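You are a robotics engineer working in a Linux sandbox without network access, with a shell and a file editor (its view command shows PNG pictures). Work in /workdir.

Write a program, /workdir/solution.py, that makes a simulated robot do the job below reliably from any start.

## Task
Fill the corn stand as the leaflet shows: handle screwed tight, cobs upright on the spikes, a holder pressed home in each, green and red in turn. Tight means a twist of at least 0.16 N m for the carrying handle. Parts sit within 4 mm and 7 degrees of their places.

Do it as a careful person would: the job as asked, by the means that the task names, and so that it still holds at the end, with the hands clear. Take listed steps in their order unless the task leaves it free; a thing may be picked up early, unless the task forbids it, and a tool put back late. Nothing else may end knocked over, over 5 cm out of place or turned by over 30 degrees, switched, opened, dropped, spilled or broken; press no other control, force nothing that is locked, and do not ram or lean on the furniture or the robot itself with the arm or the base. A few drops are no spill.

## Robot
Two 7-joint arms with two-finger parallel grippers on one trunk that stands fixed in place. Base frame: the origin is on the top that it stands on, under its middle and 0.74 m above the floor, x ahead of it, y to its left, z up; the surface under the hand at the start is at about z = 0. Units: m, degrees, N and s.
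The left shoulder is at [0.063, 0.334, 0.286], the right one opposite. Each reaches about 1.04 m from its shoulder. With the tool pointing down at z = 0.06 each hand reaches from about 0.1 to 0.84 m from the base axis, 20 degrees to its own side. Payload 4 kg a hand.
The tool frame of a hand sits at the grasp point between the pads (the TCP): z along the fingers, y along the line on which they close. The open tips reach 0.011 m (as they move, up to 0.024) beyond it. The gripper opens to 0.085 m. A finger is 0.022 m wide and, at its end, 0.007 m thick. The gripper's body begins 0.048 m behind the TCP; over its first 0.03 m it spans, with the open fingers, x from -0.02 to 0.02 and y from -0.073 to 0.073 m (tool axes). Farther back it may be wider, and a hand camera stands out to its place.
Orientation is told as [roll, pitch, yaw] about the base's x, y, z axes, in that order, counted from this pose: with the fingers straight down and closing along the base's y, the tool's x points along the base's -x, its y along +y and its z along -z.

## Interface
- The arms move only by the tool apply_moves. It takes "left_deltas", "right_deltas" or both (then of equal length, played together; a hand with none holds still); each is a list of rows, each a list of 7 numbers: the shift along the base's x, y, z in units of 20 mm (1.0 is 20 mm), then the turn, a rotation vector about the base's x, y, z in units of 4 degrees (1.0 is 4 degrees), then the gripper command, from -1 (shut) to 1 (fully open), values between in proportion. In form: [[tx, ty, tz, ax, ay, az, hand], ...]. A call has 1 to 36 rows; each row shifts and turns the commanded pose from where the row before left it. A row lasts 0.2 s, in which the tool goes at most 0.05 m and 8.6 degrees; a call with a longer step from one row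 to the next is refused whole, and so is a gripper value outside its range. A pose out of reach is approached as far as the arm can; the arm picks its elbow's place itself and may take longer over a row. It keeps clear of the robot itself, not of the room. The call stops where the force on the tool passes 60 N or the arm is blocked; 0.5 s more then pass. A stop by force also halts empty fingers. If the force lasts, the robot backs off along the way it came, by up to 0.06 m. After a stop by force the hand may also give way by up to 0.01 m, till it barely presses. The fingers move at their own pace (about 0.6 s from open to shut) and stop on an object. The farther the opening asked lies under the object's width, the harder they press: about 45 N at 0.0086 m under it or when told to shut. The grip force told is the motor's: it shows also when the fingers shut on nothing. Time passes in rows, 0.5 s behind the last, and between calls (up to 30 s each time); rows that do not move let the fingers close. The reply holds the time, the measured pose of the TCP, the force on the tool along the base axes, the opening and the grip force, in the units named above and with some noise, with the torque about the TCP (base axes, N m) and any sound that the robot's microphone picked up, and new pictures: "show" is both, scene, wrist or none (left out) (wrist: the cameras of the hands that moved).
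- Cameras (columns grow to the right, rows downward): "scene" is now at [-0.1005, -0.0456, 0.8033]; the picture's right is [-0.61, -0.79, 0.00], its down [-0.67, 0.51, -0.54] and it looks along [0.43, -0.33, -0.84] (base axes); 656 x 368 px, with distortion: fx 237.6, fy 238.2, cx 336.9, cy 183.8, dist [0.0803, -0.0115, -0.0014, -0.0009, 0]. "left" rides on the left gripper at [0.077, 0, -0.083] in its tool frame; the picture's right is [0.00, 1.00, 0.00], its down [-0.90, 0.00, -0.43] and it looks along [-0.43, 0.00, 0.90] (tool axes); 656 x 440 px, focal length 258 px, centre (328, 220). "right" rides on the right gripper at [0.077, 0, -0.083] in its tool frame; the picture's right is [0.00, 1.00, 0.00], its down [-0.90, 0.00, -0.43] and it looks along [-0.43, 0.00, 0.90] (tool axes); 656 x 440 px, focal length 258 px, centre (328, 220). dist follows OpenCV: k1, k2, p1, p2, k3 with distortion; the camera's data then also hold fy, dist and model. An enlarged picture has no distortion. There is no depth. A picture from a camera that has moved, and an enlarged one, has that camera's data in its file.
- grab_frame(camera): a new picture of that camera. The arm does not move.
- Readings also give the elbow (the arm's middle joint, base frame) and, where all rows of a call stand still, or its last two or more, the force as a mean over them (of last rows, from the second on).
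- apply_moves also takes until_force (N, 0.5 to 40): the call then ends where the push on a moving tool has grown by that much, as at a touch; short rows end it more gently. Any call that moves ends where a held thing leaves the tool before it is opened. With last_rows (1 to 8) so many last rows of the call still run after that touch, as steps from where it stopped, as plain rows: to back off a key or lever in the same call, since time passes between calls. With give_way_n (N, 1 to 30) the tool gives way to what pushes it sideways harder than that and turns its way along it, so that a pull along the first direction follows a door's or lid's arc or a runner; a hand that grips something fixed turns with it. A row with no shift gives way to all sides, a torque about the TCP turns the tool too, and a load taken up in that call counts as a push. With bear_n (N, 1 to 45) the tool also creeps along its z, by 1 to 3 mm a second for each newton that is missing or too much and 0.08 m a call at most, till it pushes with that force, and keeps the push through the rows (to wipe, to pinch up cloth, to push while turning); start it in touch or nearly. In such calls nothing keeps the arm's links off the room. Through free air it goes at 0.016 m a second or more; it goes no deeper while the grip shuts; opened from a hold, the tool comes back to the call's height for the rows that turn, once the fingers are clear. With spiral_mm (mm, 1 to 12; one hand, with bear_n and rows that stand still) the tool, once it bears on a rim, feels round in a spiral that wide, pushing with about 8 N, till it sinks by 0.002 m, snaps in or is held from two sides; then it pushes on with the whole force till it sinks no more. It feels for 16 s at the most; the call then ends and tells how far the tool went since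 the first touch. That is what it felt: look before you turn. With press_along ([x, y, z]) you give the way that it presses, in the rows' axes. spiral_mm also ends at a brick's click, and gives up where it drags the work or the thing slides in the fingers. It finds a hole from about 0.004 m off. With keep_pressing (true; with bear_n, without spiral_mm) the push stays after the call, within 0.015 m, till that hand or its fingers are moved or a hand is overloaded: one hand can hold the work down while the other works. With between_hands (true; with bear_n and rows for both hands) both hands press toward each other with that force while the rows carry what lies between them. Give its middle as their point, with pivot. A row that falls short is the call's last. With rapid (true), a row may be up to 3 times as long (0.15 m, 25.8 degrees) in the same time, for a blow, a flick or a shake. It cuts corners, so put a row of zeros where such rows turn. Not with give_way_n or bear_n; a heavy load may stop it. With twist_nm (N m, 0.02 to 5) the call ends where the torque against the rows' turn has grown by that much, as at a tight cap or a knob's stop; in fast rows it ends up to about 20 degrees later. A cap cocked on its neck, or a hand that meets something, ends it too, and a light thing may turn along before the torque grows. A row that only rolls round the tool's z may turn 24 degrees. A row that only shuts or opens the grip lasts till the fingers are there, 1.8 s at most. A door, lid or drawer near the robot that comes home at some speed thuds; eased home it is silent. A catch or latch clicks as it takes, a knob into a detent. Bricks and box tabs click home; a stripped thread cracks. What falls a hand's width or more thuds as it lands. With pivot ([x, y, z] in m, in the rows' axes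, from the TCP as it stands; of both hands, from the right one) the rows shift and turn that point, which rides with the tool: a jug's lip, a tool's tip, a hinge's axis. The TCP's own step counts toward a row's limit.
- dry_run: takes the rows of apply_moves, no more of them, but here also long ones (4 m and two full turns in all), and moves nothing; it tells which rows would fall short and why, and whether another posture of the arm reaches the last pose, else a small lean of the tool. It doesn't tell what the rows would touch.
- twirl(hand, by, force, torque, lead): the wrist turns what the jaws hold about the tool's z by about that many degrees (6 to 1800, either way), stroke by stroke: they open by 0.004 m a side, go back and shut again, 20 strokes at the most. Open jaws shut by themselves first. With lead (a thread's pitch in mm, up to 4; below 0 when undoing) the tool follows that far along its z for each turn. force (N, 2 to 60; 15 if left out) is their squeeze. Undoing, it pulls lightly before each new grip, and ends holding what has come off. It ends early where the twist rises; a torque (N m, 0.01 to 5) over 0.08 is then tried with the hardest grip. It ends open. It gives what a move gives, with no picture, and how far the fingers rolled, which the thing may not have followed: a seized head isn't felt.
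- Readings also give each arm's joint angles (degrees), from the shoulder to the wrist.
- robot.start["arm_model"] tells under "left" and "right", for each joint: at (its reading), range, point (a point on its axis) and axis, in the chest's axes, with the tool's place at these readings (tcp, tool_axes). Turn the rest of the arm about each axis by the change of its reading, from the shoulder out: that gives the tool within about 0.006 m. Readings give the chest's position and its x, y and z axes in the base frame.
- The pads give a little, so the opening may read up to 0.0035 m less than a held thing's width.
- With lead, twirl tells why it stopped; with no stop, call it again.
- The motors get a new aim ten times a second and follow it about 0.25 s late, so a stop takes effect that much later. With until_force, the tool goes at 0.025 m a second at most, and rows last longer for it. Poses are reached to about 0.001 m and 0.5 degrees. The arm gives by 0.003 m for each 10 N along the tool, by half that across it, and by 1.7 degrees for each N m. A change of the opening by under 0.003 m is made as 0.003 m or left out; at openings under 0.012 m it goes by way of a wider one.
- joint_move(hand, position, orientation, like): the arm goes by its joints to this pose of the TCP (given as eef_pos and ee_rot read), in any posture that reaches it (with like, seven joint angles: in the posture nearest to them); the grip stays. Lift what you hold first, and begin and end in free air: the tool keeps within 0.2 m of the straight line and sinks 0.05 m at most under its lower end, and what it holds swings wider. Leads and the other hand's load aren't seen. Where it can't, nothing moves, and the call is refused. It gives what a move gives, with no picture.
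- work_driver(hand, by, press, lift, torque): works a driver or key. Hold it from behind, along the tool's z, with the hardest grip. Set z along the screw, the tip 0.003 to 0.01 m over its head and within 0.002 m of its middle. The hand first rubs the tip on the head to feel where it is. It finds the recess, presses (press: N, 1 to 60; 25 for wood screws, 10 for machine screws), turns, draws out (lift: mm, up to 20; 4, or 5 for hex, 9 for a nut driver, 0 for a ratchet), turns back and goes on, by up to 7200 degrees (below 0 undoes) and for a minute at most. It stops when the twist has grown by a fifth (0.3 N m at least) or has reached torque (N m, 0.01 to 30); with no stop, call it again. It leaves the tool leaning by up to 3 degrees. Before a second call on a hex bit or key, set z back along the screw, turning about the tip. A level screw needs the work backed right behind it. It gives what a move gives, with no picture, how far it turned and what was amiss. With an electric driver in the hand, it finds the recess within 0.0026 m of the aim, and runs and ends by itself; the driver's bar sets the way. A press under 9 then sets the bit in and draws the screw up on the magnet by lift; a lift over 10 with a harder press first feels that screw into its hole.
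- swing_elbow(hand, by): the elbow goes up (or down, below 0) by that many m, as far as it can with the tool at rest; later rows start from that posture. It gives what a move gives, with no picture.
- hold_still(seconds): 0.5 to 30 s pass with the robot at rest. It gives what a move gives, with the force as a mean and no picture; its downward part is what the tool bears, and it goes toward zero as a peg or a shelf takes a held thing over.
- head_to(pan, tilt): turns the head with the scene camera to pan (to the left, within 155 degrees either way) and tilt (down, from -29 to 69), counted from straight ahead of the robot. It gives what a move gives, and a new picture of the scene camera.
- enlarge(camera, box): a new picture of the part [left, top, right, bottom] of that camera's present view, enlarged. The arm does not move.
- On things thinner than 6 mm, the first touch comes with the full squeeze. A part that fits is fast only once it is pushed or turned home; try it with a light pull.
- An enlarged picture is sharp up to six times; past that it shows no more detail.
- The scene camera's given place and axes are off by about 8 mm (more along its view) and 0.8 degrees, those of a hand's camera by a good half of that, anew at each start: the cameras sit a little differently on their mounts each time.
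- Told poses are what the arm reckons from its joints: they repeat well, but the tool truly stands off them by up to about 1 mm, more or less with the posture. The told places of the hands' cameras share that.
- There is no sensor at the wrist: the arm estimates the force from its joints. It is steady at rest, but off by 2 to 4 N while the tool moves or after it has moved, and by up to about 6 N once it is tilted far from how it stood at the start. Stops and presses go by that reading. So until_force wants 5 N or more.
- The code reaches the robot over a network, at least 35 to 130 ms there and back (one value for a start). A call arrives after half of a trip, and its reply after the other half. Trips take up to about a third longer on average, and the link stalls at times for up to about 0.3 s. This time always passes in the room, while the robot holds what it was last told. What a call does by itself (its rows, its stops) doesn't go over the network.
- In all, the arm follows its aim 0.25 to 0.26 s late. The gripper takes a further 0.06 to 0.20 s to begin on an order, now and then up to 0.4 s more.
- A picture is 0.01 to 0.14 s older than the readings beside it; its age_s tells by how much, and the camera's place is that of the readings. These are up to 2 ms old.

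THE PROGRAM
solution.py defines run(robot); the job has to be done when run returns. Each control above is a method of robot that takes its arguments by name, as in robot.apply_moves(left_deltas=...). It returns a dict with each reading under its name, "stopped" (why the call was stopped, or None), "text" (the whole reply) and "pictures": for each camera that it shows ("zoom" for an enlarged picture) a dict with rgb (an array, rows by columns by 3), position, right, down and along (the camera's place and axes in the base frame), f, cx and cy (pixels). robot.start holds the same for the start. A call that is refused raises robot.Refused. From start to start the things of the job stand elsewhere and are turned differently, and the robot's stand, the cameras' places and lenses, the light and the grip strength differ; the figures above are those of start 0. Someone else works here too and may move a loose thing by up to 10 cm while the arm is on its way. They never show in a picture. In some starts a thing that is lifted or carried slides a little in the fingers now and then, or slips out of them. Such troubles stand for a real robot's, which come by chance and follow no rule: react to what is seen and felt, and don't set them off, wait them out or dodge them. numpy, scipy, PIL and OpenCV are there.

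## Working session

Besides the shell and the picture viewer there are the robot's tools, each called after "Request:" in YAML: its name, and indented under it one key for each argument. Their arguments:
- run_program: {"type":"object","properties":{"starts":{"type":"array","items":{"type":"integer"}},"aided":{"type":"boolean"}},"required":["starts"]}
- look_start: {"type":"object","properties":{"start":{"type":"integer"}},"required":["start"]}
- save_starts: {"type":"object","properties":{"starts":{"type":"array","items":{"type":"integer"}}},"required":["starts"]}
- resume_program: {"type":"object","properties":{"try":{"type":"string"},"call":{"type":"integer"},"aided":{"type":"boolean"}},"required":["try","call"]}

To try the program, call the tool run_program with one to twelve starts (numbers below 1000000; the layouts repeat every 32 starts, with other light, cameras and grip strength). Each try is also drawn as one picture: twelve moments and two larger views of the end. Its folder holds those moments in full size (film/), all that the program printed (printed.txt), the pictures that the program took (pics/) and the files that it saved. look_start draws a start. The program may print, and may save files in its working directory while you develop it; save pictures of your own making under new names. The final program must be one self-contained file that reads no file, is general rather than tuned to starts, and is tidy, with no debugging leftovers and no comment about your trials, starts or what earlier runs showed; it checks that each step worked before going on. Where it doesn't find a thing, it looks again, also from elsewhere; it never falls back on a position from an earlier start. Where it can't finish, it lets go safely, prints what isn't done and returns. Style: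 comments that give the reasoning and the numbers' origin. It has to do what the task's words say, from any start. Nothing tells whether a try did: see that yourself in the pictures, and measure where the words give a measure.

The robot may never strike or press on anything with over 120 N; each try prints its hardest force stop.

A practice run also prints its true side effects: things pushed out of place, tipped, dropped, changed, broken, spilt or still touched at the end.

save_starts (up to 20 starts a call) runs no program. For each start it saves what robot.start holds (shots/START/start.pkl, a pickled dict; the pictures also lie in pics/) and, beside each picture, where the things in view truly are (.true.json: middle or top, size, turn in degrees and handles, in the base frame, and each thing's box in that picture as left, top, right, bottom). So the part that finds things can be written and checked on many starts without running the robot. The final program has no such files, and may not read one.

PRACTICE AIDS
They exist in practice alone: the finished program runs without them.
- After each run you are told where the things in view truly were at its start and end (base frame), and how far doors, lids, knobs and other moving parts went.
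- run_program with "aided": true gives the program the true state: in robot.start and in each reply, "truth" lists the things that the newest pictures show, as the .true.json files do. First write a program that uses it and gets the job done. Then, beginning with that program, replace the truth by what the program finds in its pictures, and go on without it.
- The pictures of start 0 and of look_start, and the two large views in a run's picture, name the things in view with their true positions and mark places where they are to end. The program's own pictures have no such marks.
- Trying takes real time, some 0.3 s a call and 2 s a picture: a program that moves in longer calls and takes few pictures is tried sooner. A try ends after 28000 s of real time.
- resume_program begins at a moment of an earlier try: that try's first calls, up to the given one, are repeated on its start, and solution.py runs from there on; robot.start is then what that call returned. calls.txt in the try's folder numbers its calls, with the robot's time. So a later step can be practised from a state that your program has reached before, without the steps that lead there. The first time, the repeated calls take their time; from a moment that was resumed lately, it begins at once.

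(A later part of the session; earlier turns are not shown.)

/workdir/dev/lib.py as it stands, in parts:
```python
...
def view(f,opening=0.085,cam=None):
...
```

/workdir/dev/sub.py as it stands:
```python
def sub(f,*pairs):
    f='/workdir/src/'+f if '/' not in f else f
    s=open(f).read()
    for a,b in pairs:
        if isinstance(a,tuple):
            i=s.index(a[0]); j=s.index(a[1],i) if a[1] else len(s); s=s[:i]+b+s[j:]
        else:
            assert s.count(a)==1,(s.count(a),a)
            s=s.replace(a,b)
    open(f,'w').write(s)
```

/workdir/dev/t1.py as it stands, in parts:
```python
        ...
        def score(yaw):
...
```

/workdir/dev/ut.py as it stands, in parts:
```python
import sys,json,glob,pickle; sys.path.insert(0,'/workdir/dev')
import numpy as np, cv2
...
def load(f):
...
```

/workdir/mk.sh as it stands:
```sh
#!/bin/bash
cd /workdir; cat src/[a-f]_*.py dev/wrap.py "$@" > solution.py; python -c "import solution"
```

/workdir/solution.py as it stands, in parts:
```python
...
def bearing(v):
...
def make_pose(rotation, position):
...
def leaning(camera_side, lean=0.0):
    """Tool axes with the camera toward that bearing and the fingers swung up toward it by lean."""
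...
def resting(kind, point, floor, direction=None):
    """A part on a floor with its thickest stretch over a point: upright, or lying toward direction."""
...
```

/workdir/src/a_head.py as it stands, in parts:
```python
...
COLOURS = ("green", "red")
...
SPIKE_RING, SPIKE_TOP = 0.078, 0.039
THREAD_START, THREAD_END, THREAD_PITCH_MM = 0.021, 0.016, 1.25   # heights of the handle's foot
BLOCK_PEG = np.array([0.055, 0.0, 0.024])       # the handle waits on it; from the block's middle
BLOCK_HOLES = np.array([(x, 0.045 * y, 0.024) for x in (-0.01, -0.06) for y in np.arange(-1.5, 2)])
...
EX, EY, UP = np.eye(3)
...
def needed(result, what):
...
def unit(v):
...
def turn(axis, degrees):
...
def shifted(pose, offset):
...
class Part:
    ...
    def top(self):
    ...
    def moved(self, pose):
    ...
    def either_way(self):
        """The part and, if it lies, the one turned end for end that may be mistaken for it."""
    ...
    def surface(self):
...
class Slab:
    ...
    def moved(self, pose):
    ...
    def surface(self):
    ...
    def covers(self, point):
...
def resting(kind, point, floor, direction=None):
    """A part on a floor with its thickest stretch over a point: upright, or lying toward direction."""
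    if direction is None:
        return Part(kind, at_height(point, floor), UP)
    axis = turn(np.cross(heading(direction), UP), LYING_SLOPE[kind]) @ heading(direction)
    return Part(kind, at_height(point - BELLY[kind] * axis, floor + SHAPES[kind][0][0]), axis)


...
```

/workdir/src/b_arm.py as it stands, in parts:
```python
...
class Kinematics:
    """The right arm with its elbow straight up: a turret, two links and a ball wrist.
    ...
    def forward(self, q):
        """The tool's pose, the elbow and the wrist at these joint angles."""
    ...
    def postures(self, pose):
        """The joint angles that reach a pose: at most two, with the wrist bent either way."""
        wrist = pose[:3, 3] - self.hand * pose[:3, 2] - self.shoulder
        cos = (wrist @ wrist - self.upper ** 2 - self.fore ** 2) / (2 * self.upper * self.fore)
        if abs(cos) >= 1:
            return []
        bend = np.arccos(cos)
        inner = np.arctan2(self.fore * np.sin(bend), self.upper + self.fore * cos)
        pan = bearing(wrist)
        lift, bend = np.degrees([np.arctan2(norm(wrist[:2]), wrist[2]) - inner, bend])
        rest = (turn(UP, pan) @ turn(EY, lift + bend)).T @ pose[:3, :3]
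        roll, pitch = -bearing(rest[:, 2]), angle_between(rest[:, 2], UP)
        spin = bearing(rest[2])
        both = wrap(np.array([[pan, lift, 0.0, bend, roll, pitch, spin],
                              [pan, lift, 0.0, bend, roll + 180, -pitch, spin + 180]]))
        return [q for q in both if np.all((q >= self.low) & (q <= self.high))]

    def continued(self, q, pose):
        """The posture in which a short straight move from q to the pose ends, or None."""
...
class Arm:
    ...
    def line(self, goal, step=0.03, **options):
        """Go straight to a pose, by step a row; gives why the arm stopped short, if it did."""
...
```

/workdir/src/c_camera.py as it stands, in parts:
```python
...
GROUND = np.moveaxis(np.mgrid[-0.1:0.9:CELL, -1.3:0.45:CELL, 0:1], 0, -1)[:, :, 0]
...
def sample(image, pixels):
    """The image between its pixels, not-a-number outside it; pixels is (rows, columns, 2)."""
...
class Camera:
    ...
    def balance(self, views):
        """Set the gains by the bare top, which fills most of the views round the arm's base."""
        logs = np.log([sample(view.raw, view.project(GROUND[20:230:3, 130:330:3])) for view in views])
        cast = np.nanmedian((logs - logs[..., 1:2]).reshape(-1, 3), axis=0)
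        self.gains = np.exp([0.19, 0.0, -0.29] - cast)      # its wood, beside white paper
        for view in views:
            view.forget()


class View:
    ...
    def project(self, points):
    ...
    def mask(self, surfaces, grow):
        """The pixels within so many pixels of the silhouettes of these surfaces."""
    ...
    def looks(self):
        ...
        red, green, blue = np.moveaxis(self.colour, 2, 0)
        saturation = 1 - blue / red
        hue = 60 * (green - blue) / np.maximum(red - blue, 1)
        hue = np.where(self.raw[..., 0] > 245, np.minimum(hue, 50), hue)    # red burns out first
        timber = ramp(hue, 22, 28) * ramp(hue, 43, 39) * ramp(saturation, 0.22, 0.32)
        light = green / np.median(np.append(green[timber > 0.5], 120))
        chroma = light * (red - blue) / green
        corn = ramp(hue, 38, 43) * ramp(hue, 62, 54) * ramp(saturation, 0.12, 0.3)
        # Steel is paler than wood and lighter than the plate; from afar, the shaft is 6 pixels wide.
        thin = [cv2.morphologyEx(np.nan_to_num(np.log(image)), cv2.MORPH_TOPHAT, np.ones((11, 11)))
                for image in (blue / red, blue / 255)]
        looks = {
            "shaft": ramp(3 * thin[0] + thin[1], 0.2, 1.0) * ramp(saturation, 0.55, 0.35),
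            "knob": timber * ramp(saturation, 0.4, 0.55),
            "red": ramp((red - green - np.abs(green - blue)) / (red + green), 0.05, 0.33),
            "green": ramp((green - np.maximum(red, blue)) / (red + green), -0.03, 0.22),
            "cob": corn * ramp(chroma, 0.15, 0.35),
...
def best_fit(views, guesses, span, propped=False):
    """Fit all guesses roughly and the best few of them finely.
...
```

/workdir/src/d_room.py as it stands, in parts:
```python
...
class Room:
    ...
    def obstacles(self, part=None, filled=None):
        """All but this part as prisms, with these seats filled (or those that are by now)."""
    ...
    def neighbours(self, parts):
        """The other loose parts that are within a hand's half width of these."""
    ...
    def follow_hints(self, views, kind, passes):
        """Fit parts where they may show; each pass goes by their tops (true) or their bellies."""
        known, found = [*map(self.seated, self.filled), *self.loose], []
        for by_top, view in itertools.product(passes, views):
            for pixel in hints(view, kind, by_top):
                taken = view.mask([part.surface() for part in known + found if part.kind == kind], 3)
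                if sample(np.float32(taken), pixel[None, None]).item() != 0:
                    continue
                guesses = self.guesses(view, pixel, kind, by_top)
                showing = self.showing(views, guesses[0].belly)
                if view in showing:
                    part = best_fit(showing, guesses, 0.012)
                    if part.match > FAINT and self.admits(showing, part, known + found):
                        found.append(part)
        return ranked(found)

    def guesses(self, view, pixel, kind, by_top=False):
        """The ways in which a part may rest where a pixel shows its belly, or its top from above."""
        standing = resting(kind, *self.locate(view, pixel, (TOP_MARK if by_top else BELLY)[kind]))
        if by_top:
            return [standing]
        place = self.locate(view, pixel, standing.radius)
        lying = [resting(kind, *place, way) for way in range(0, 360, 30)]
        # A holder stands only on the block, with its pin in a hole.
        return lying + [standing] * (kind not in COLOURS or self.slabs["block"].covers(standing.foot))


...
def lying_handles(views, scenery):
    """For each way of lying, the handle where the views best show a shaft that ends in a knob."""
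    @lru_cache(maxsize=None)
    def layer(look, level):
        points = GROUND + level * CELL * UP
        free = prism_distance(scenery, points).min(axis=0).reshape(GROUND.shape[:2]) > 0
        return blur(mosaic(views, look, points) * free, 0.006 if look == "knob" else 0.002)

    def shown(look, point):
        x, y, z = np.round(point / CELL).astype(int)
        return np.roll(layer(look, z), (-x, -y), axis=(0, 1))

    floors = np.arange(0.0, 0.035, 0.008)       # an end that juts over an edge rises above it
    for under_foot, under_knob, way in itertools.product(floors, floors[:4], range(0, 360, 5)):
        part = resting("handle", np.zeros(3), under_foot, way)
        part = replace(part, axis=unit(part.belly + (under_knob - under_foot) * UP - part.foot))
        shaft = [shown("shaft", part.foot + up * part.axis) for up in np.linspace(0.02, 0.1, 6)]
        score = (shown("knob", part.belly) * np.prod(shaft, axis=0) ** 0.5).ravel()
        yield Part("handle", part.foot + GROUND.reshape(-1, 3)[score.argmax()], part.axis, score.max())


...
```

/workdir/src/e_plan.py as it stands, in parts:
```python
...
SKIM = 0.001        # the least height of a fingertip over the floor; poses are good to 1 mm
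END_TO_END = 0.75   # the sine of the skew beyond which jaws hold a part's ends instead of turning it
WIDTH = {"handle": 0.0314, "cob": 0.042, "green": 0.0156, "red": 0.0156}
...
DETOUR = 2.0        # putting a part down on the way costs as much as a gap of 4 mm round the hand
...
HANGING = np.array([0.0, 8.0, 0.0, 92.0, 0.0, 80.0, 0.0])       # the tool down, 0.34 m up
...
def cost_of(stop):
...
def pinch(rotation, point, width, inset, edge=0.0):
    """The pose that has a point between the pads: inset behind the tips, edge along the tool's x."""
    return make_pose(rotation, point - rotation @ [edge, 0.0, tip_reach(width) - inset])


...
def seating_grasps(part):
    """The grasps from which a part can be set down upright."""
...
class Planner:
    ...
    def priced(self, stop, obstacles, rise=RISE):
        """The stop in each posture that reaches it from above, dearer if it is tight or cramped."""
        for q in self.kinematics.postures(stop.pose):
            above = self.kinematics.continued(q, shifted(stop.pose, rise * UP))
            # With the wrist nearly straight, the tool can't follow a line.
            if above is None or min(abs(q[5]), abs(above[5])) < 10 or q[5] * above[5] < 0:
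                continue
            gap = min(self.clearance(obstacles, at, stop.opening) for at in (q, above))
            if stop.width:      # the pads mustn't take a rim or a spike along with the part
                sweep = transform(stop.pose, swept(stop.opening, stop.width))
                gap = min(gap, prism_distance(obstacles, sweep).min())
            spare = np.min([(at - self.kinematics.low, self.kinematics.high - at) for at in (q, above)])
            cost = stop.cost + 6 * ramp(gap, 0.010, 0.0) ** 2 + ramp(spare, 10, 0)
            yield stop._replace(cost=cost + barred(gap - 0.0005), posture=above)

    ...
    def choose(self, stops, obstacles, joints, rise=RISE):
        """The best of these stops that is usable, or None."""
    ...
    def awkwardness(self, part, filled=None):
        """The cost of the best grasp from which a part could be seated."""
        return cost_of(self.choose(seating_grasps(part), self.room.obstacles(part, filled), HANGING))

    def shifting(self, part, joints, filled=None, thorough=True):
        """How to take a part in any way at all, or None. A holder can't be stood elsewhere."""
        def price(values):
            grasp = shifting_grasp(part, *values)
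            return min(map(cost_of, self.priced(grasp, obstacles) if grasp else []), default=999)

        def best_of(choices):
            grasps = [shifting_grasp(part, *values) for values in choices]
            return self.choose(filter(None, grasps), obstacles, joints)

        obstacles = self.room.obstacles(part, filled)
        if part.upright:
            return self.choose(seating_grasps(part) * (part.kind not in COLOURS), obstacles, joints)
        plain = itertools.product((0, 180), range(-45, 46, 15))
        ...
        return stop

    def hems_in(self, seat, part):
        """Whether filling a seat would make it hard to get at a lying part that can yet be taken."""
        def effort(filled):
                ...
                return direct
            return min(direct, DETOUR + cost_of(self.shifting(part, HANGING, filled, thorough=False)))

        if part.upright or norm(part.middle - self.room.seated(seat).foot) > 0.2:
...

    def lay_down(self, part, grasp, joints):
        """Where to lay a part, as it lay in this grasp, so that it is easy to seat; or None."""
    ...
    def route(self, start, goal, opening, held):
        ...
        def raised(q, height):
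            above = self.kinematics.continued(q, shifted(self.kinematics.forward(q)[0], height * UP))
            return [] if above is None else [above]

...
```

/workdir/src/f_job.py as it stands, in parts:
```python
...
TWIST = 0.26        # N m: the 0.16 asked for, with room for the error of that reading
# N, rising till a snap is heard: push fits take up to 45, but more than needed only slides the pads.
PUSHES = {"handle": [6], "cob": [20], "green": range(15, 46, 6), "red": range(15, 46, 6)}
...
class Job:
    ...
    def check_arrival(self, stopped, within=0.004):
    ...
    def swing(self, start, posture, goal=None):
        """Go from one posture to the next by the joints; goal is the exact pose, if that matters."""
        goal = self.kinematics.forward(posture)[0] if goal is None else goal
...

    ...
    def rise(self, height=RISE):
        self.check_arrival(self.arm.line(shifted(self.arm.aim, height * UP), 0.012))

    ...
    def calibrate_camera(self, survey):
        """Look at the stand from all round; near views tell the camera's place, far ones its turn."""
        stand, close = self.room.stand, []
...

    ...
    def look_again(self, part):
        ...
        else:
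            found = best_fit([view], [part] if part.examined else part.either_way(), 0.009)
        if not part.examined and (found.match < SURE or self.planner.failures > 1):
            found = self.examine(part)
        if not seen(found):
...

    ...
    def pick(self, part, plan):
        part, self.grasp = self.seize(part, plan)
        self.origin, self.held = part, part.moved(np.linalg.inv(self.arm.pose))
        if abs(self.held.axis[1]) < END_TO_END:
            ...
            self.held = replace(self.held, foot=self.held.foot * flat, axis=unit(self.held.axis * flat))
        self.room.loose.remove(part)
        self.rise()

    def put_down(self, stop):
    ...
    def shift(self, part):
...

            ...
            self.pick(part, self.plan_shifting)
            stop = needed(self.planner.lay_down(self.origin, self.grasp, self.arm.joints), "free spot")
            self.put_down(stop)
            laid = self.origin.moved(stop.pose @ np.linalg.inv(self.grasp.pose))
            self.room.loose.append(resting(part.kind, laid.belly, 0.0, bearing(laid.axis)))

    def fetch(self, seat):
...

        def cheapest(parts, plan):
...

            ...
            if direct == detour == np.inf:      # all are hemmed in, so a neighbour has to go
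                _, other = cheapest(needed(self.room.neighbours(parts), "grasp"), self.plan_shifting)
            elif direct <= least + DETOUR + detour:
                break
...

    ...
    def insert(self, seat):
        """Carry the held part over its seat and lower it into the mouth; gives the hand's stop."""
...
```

```bash
cd /workdir/dev && cat > /tmp/e.py <<'E'
import sys; sys.path.insert(0,'/workdir/dev')
from sub import sub
sub('a_head.py',
('''"""A part on a floor with its thickest stretch over a point: upright, or lying toward direction."""''','''"""A part on a floor with its belly over a point: upright, or lying toward a direction."""'''),
('''THREAD_START, THREAD_END, THREAD_PITCH_MM = 0.021, 0.016, 1.25   # heights of the handle's foot
''','''HUB_TOP, THREAD_PITCH_MM = 0.016, 1.25          # the handle is screwed down onto the hub
'''))
sub('c_camera.py',
('''        logs = np.log([sample(view.raw, view.project(GROUND[20:230:3, 130:330:3])) for view in views])
''','''        patch = GROUND[20:230:3, 130:330:3]     # x from 0 to 0.6, y from -0.9 to -0.3
        logs = np.log([sample(view.raw, view.project(patch)) for view in views])
'''),
("from afar, the shaft is 6 pixels wide.","from afar, it is 6 pixels wide."))
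sub('d_room.py',
("THREAD_END","HUB_TOP"),
('''                taken = view.mask([part.surface() for part in known + found if part.kind == kind], 3)
                if sample(np.float32(taken), pixel[None, None]).item() != 0:''','''                taken = [part.surface() for part in known + found if part.kind == kind]
                if sample(np.float32(view.mask(taken, 3)), pixel[None, None]).item() != 0:'''),
("The ways in which a part may rest where a pixel shows its belly, or its top from above.","The ways in which a part may rest where a pixel shows its belly, or its top."),
('''        # A holder stands only on the block, with its pin in a hole.
        return lying + [standing] * (kind not in COLOURS or self.slabs["block"].covers(standing.foot))
''','''        if kind in COLOURS and not self.slabs["block"].covers(standing.foot):
            return lying        # a holder stands only with its pin in the block
        return lying + [standing]
'''),
('''        yield Part("handle", part.foot + GROUND.reshape(-1, 3)[score.argmax()], part.axis, score.max())
''','''        place = GROUND.reshape(-1, 3)[score.argmax()]
        yield Part("handle", part.foot + place, part.axis, score.max())
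'''))
sub('e_plan.py',
("# the sine of the skew beyond which jaws hold a part's ends instead of turning it","# sine of the skew beyond which jaws hold a part's ends instead of turning it"),
("The pose that has a point between the pads: inset behind the tips, edge along the tool's x.","The pose that has a point between the pads, inset behind the tips and edge along its x."),
('''            spare = np.min([(at - self.kinematics.low, self.kinematics.high - at) for at in (q, above)])
''','''            spare = min(self.kinematics.spare(q), self.kinematics.spare(above))
'''),
('''        return cost_of(self.choose(seating_grasps(part), self.room.obstacles(part, filled), HANGING))
''','''        obstacles = self.room.obstacles(part, filled)
        return cost_of(self.choose(seating_grasps(part), obstacles, HANGING))
'''),
("Whether filling a seat would make it hard to get at a lying part that can yet be taken.","Whether filling a seat would make it hard to get at a lying part that is free now."),
('''            return min(direct, DETOUR + cost_of(self.shifting(part, HANGING, filled, thorough=False)))
''','''            plain = self.shifting(part, HANGING, filled, thorough=False)
            return min(direct, DETOUR + cost_of(plain))
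'''),
('''            above = self.kinematics.continued(q, shifted(self.kinematics.forward(q)[0], height * UP))
''','''            pose = self.kinematics.forward(q)[0]
            above = self.kinematics.continued(q, shifted(pose, height * UP))
'''))
sub('b_arm.py',
('''        return [q for q in both if np.all((q >= self.low) & (q <= self.high))]
''','''        return [q for q in both if self.spare(q) >= 0]

    def spare(self, q):
        """By how many degrees the nearest joint keeps off its limit; the third one stays at 0."""
        return np.delete(np.minimum(q - self.low, self.high - q), 2).min()
'''))
sub('f_job.py',
("# N, rising till a snap is heard: push fits take up to 45, but more than needed only slides the pads.","# N, rising till a snap is heard: push fits take up to 45, but too much only slides the pads."),
("Go from one posture to the next by the joints; goal is the exact pose, if that matters.","Go from one posture to the next by the joints; goal is the exact pose, if needed."),
("Look at the stand from all round; near views tell the camera's place, far ones its turn.","View the stand from all round; near views tell the camera's place, far ones its turn."),
(('        self.origin, self.held = part,','        self.room.loose.remove(part)'),'''        held = part.moved(np.linalg.inv(self.arm.pose))
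        if abs(held.axis[1]) < END_TO_END:
            flat = np.array([1, 0, 1])      # the pads have centred it and turned it square to them
            held = replace(held, foot=held.foot * flat, axis=unit(held.axis * flat))
        self.origin, self.held = part, held
'''),
('''            stop = needed(self.planner.lay_down(self.origin, self.grasp, self.arm.joints), "free spot")
            self.put_down(stop)
''','''            stop = self.planner.lay_down(self.origin, self.grasp, self.arm.joints)
            self.put_down(needed(stop, "free spot"))
'''),
('''                _, other = cheapest(needed(self.room.neighbours(parts), "grasp"), self.plan_shifting)
''','''                neighbours = needed(self.room.neighbours(parts), "grasp")
                _, other = cheapest(neighbours, self.plan_shifting)
'''),
("self.check_arrival(self.arm.line(shifted(self.arm.aim, height * UP), 0.012))","self.check_arrival(self.arm.line(shifted(self.arm.aim, height * UP), 0.012), 0.02)"),
('''        else:
            found = best_fit([view], [part] if part.examined else part.either_way(), 0.009)
''','''        elif part.examined:
            found = best_fit([view], [part], 0.004)
        else:
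            found = best_fit([view], part.either_way(), 0.009)
'''))
E
python /tmp/e.py; cd ..; python - <<'E'
import pickle
print(pickle.load(open('/workdir/shots/0/start.pkl','rb'))['arm_model']['right']['range'])
E
awk 'length>100 {print FILENAME":"FNR}' src/*.py; sed -n 222,248p src/e_plan.py
```

```text
[[-175.0, 175.0], [-126.0, 126.0], [-175.0, 175.0], [2.0, 145.0], [-175.0, 175.0], [-117.0, 117.0], [-175.0, 175.0]]
        return cost_of(self.choose(seating_grasps(part), obstacles, HANGING))

    def shifting(self, part, joints, filled=None, thorough=True):
        """How to take a part in any way at all, or None. A holder can't be stood elsewhere."""
        def price(values):
            grasp = shifting_grasp(part, *values)
            return min(map(cost_of, self.priced(grasp, obstacles) if grasp else []), default=999)

        def best_of(choices):
            grasps = [shifting_grasp(part, *values) for values in choices]
            return self.choose(filter(None, grasps), obstacles, joints)

        obstacles = self.room.obstacles(part, filled)
        if part.upright:
            return self.choose(seating_grasps(part) * (part.kind not in COLOURS), obstacles, joints)
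        plain = itertools.product((0, 180), range(-45, 46, 15))
        stop = best_of([*plain, *self.knacks[-4:]])
        # Wedged against something, it leaves the hand only a few narrow ways. Seek them out.
        for skew in (0, 180, 90, 270):
            if thorough and cost_of(stop) > 4:
                bounds = [(skew - 50, skew + 50), (-60, 60), (-20, 20), (-1, 1), (-0.012, 0.012),
                          (0.0, 0.016)]
                self.knacks.append(differential_evolution(price, bounds, popsize=5, maxiter=20,
                                                          polish=False, seed=self.failures).x)
                stop = min(stop, best_of(self.knacks[-1:]), key=cost_of)
        return stop
```

```bash
cd /workdir/dev && cat > /tmp/e.py <<'E'
import sys; sys.path.insert(0,'/workdir/dev')
from sub import sub
sub('b_arm.py',
('''keeps off its limit; the third one stays at 0."""
        return np.delete(np.minimum(q - self.low, self.high - q), 2).min()''','''keeps off its limit."""
        return np.minimum(q - self.low, self.high - q).min()'''))
sub('f_job.py',
('''            self.room.loose.append(resting(part.kind, laid.belly, 0.0, bearing(laid.axis)))
''','''            direction = None if laid.upright else bearing(laid.axis)
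            self.room.loose.append(resting(part.kind, laid.belly, 0.0, direction))
'''))
E
python /tmp/e.py; cd ..; ./mk.sh; python dev/t_cov2.py 2>&1 | head -0 & sleep 1; cd /workdir; timeout 100 python - <<'E'
import sys; sys.path.insert(0,'/workdir/dev')
from lib import *
K=Kinematics(pickle.load(open('/workdir/shots/0/start.pkl','rb')))
print(K.postures(make_pose(leaning(10,20),[.3,-.5,.05])))
E
pkill -f t_cov2; ./mk.sh dev/x_inj.py 2>/dev/null; tail -1 solution.py
```

```text
[]
Job.pick,Job.rise,Job.swing,Job.lower=pick,rise,swing,lower
```

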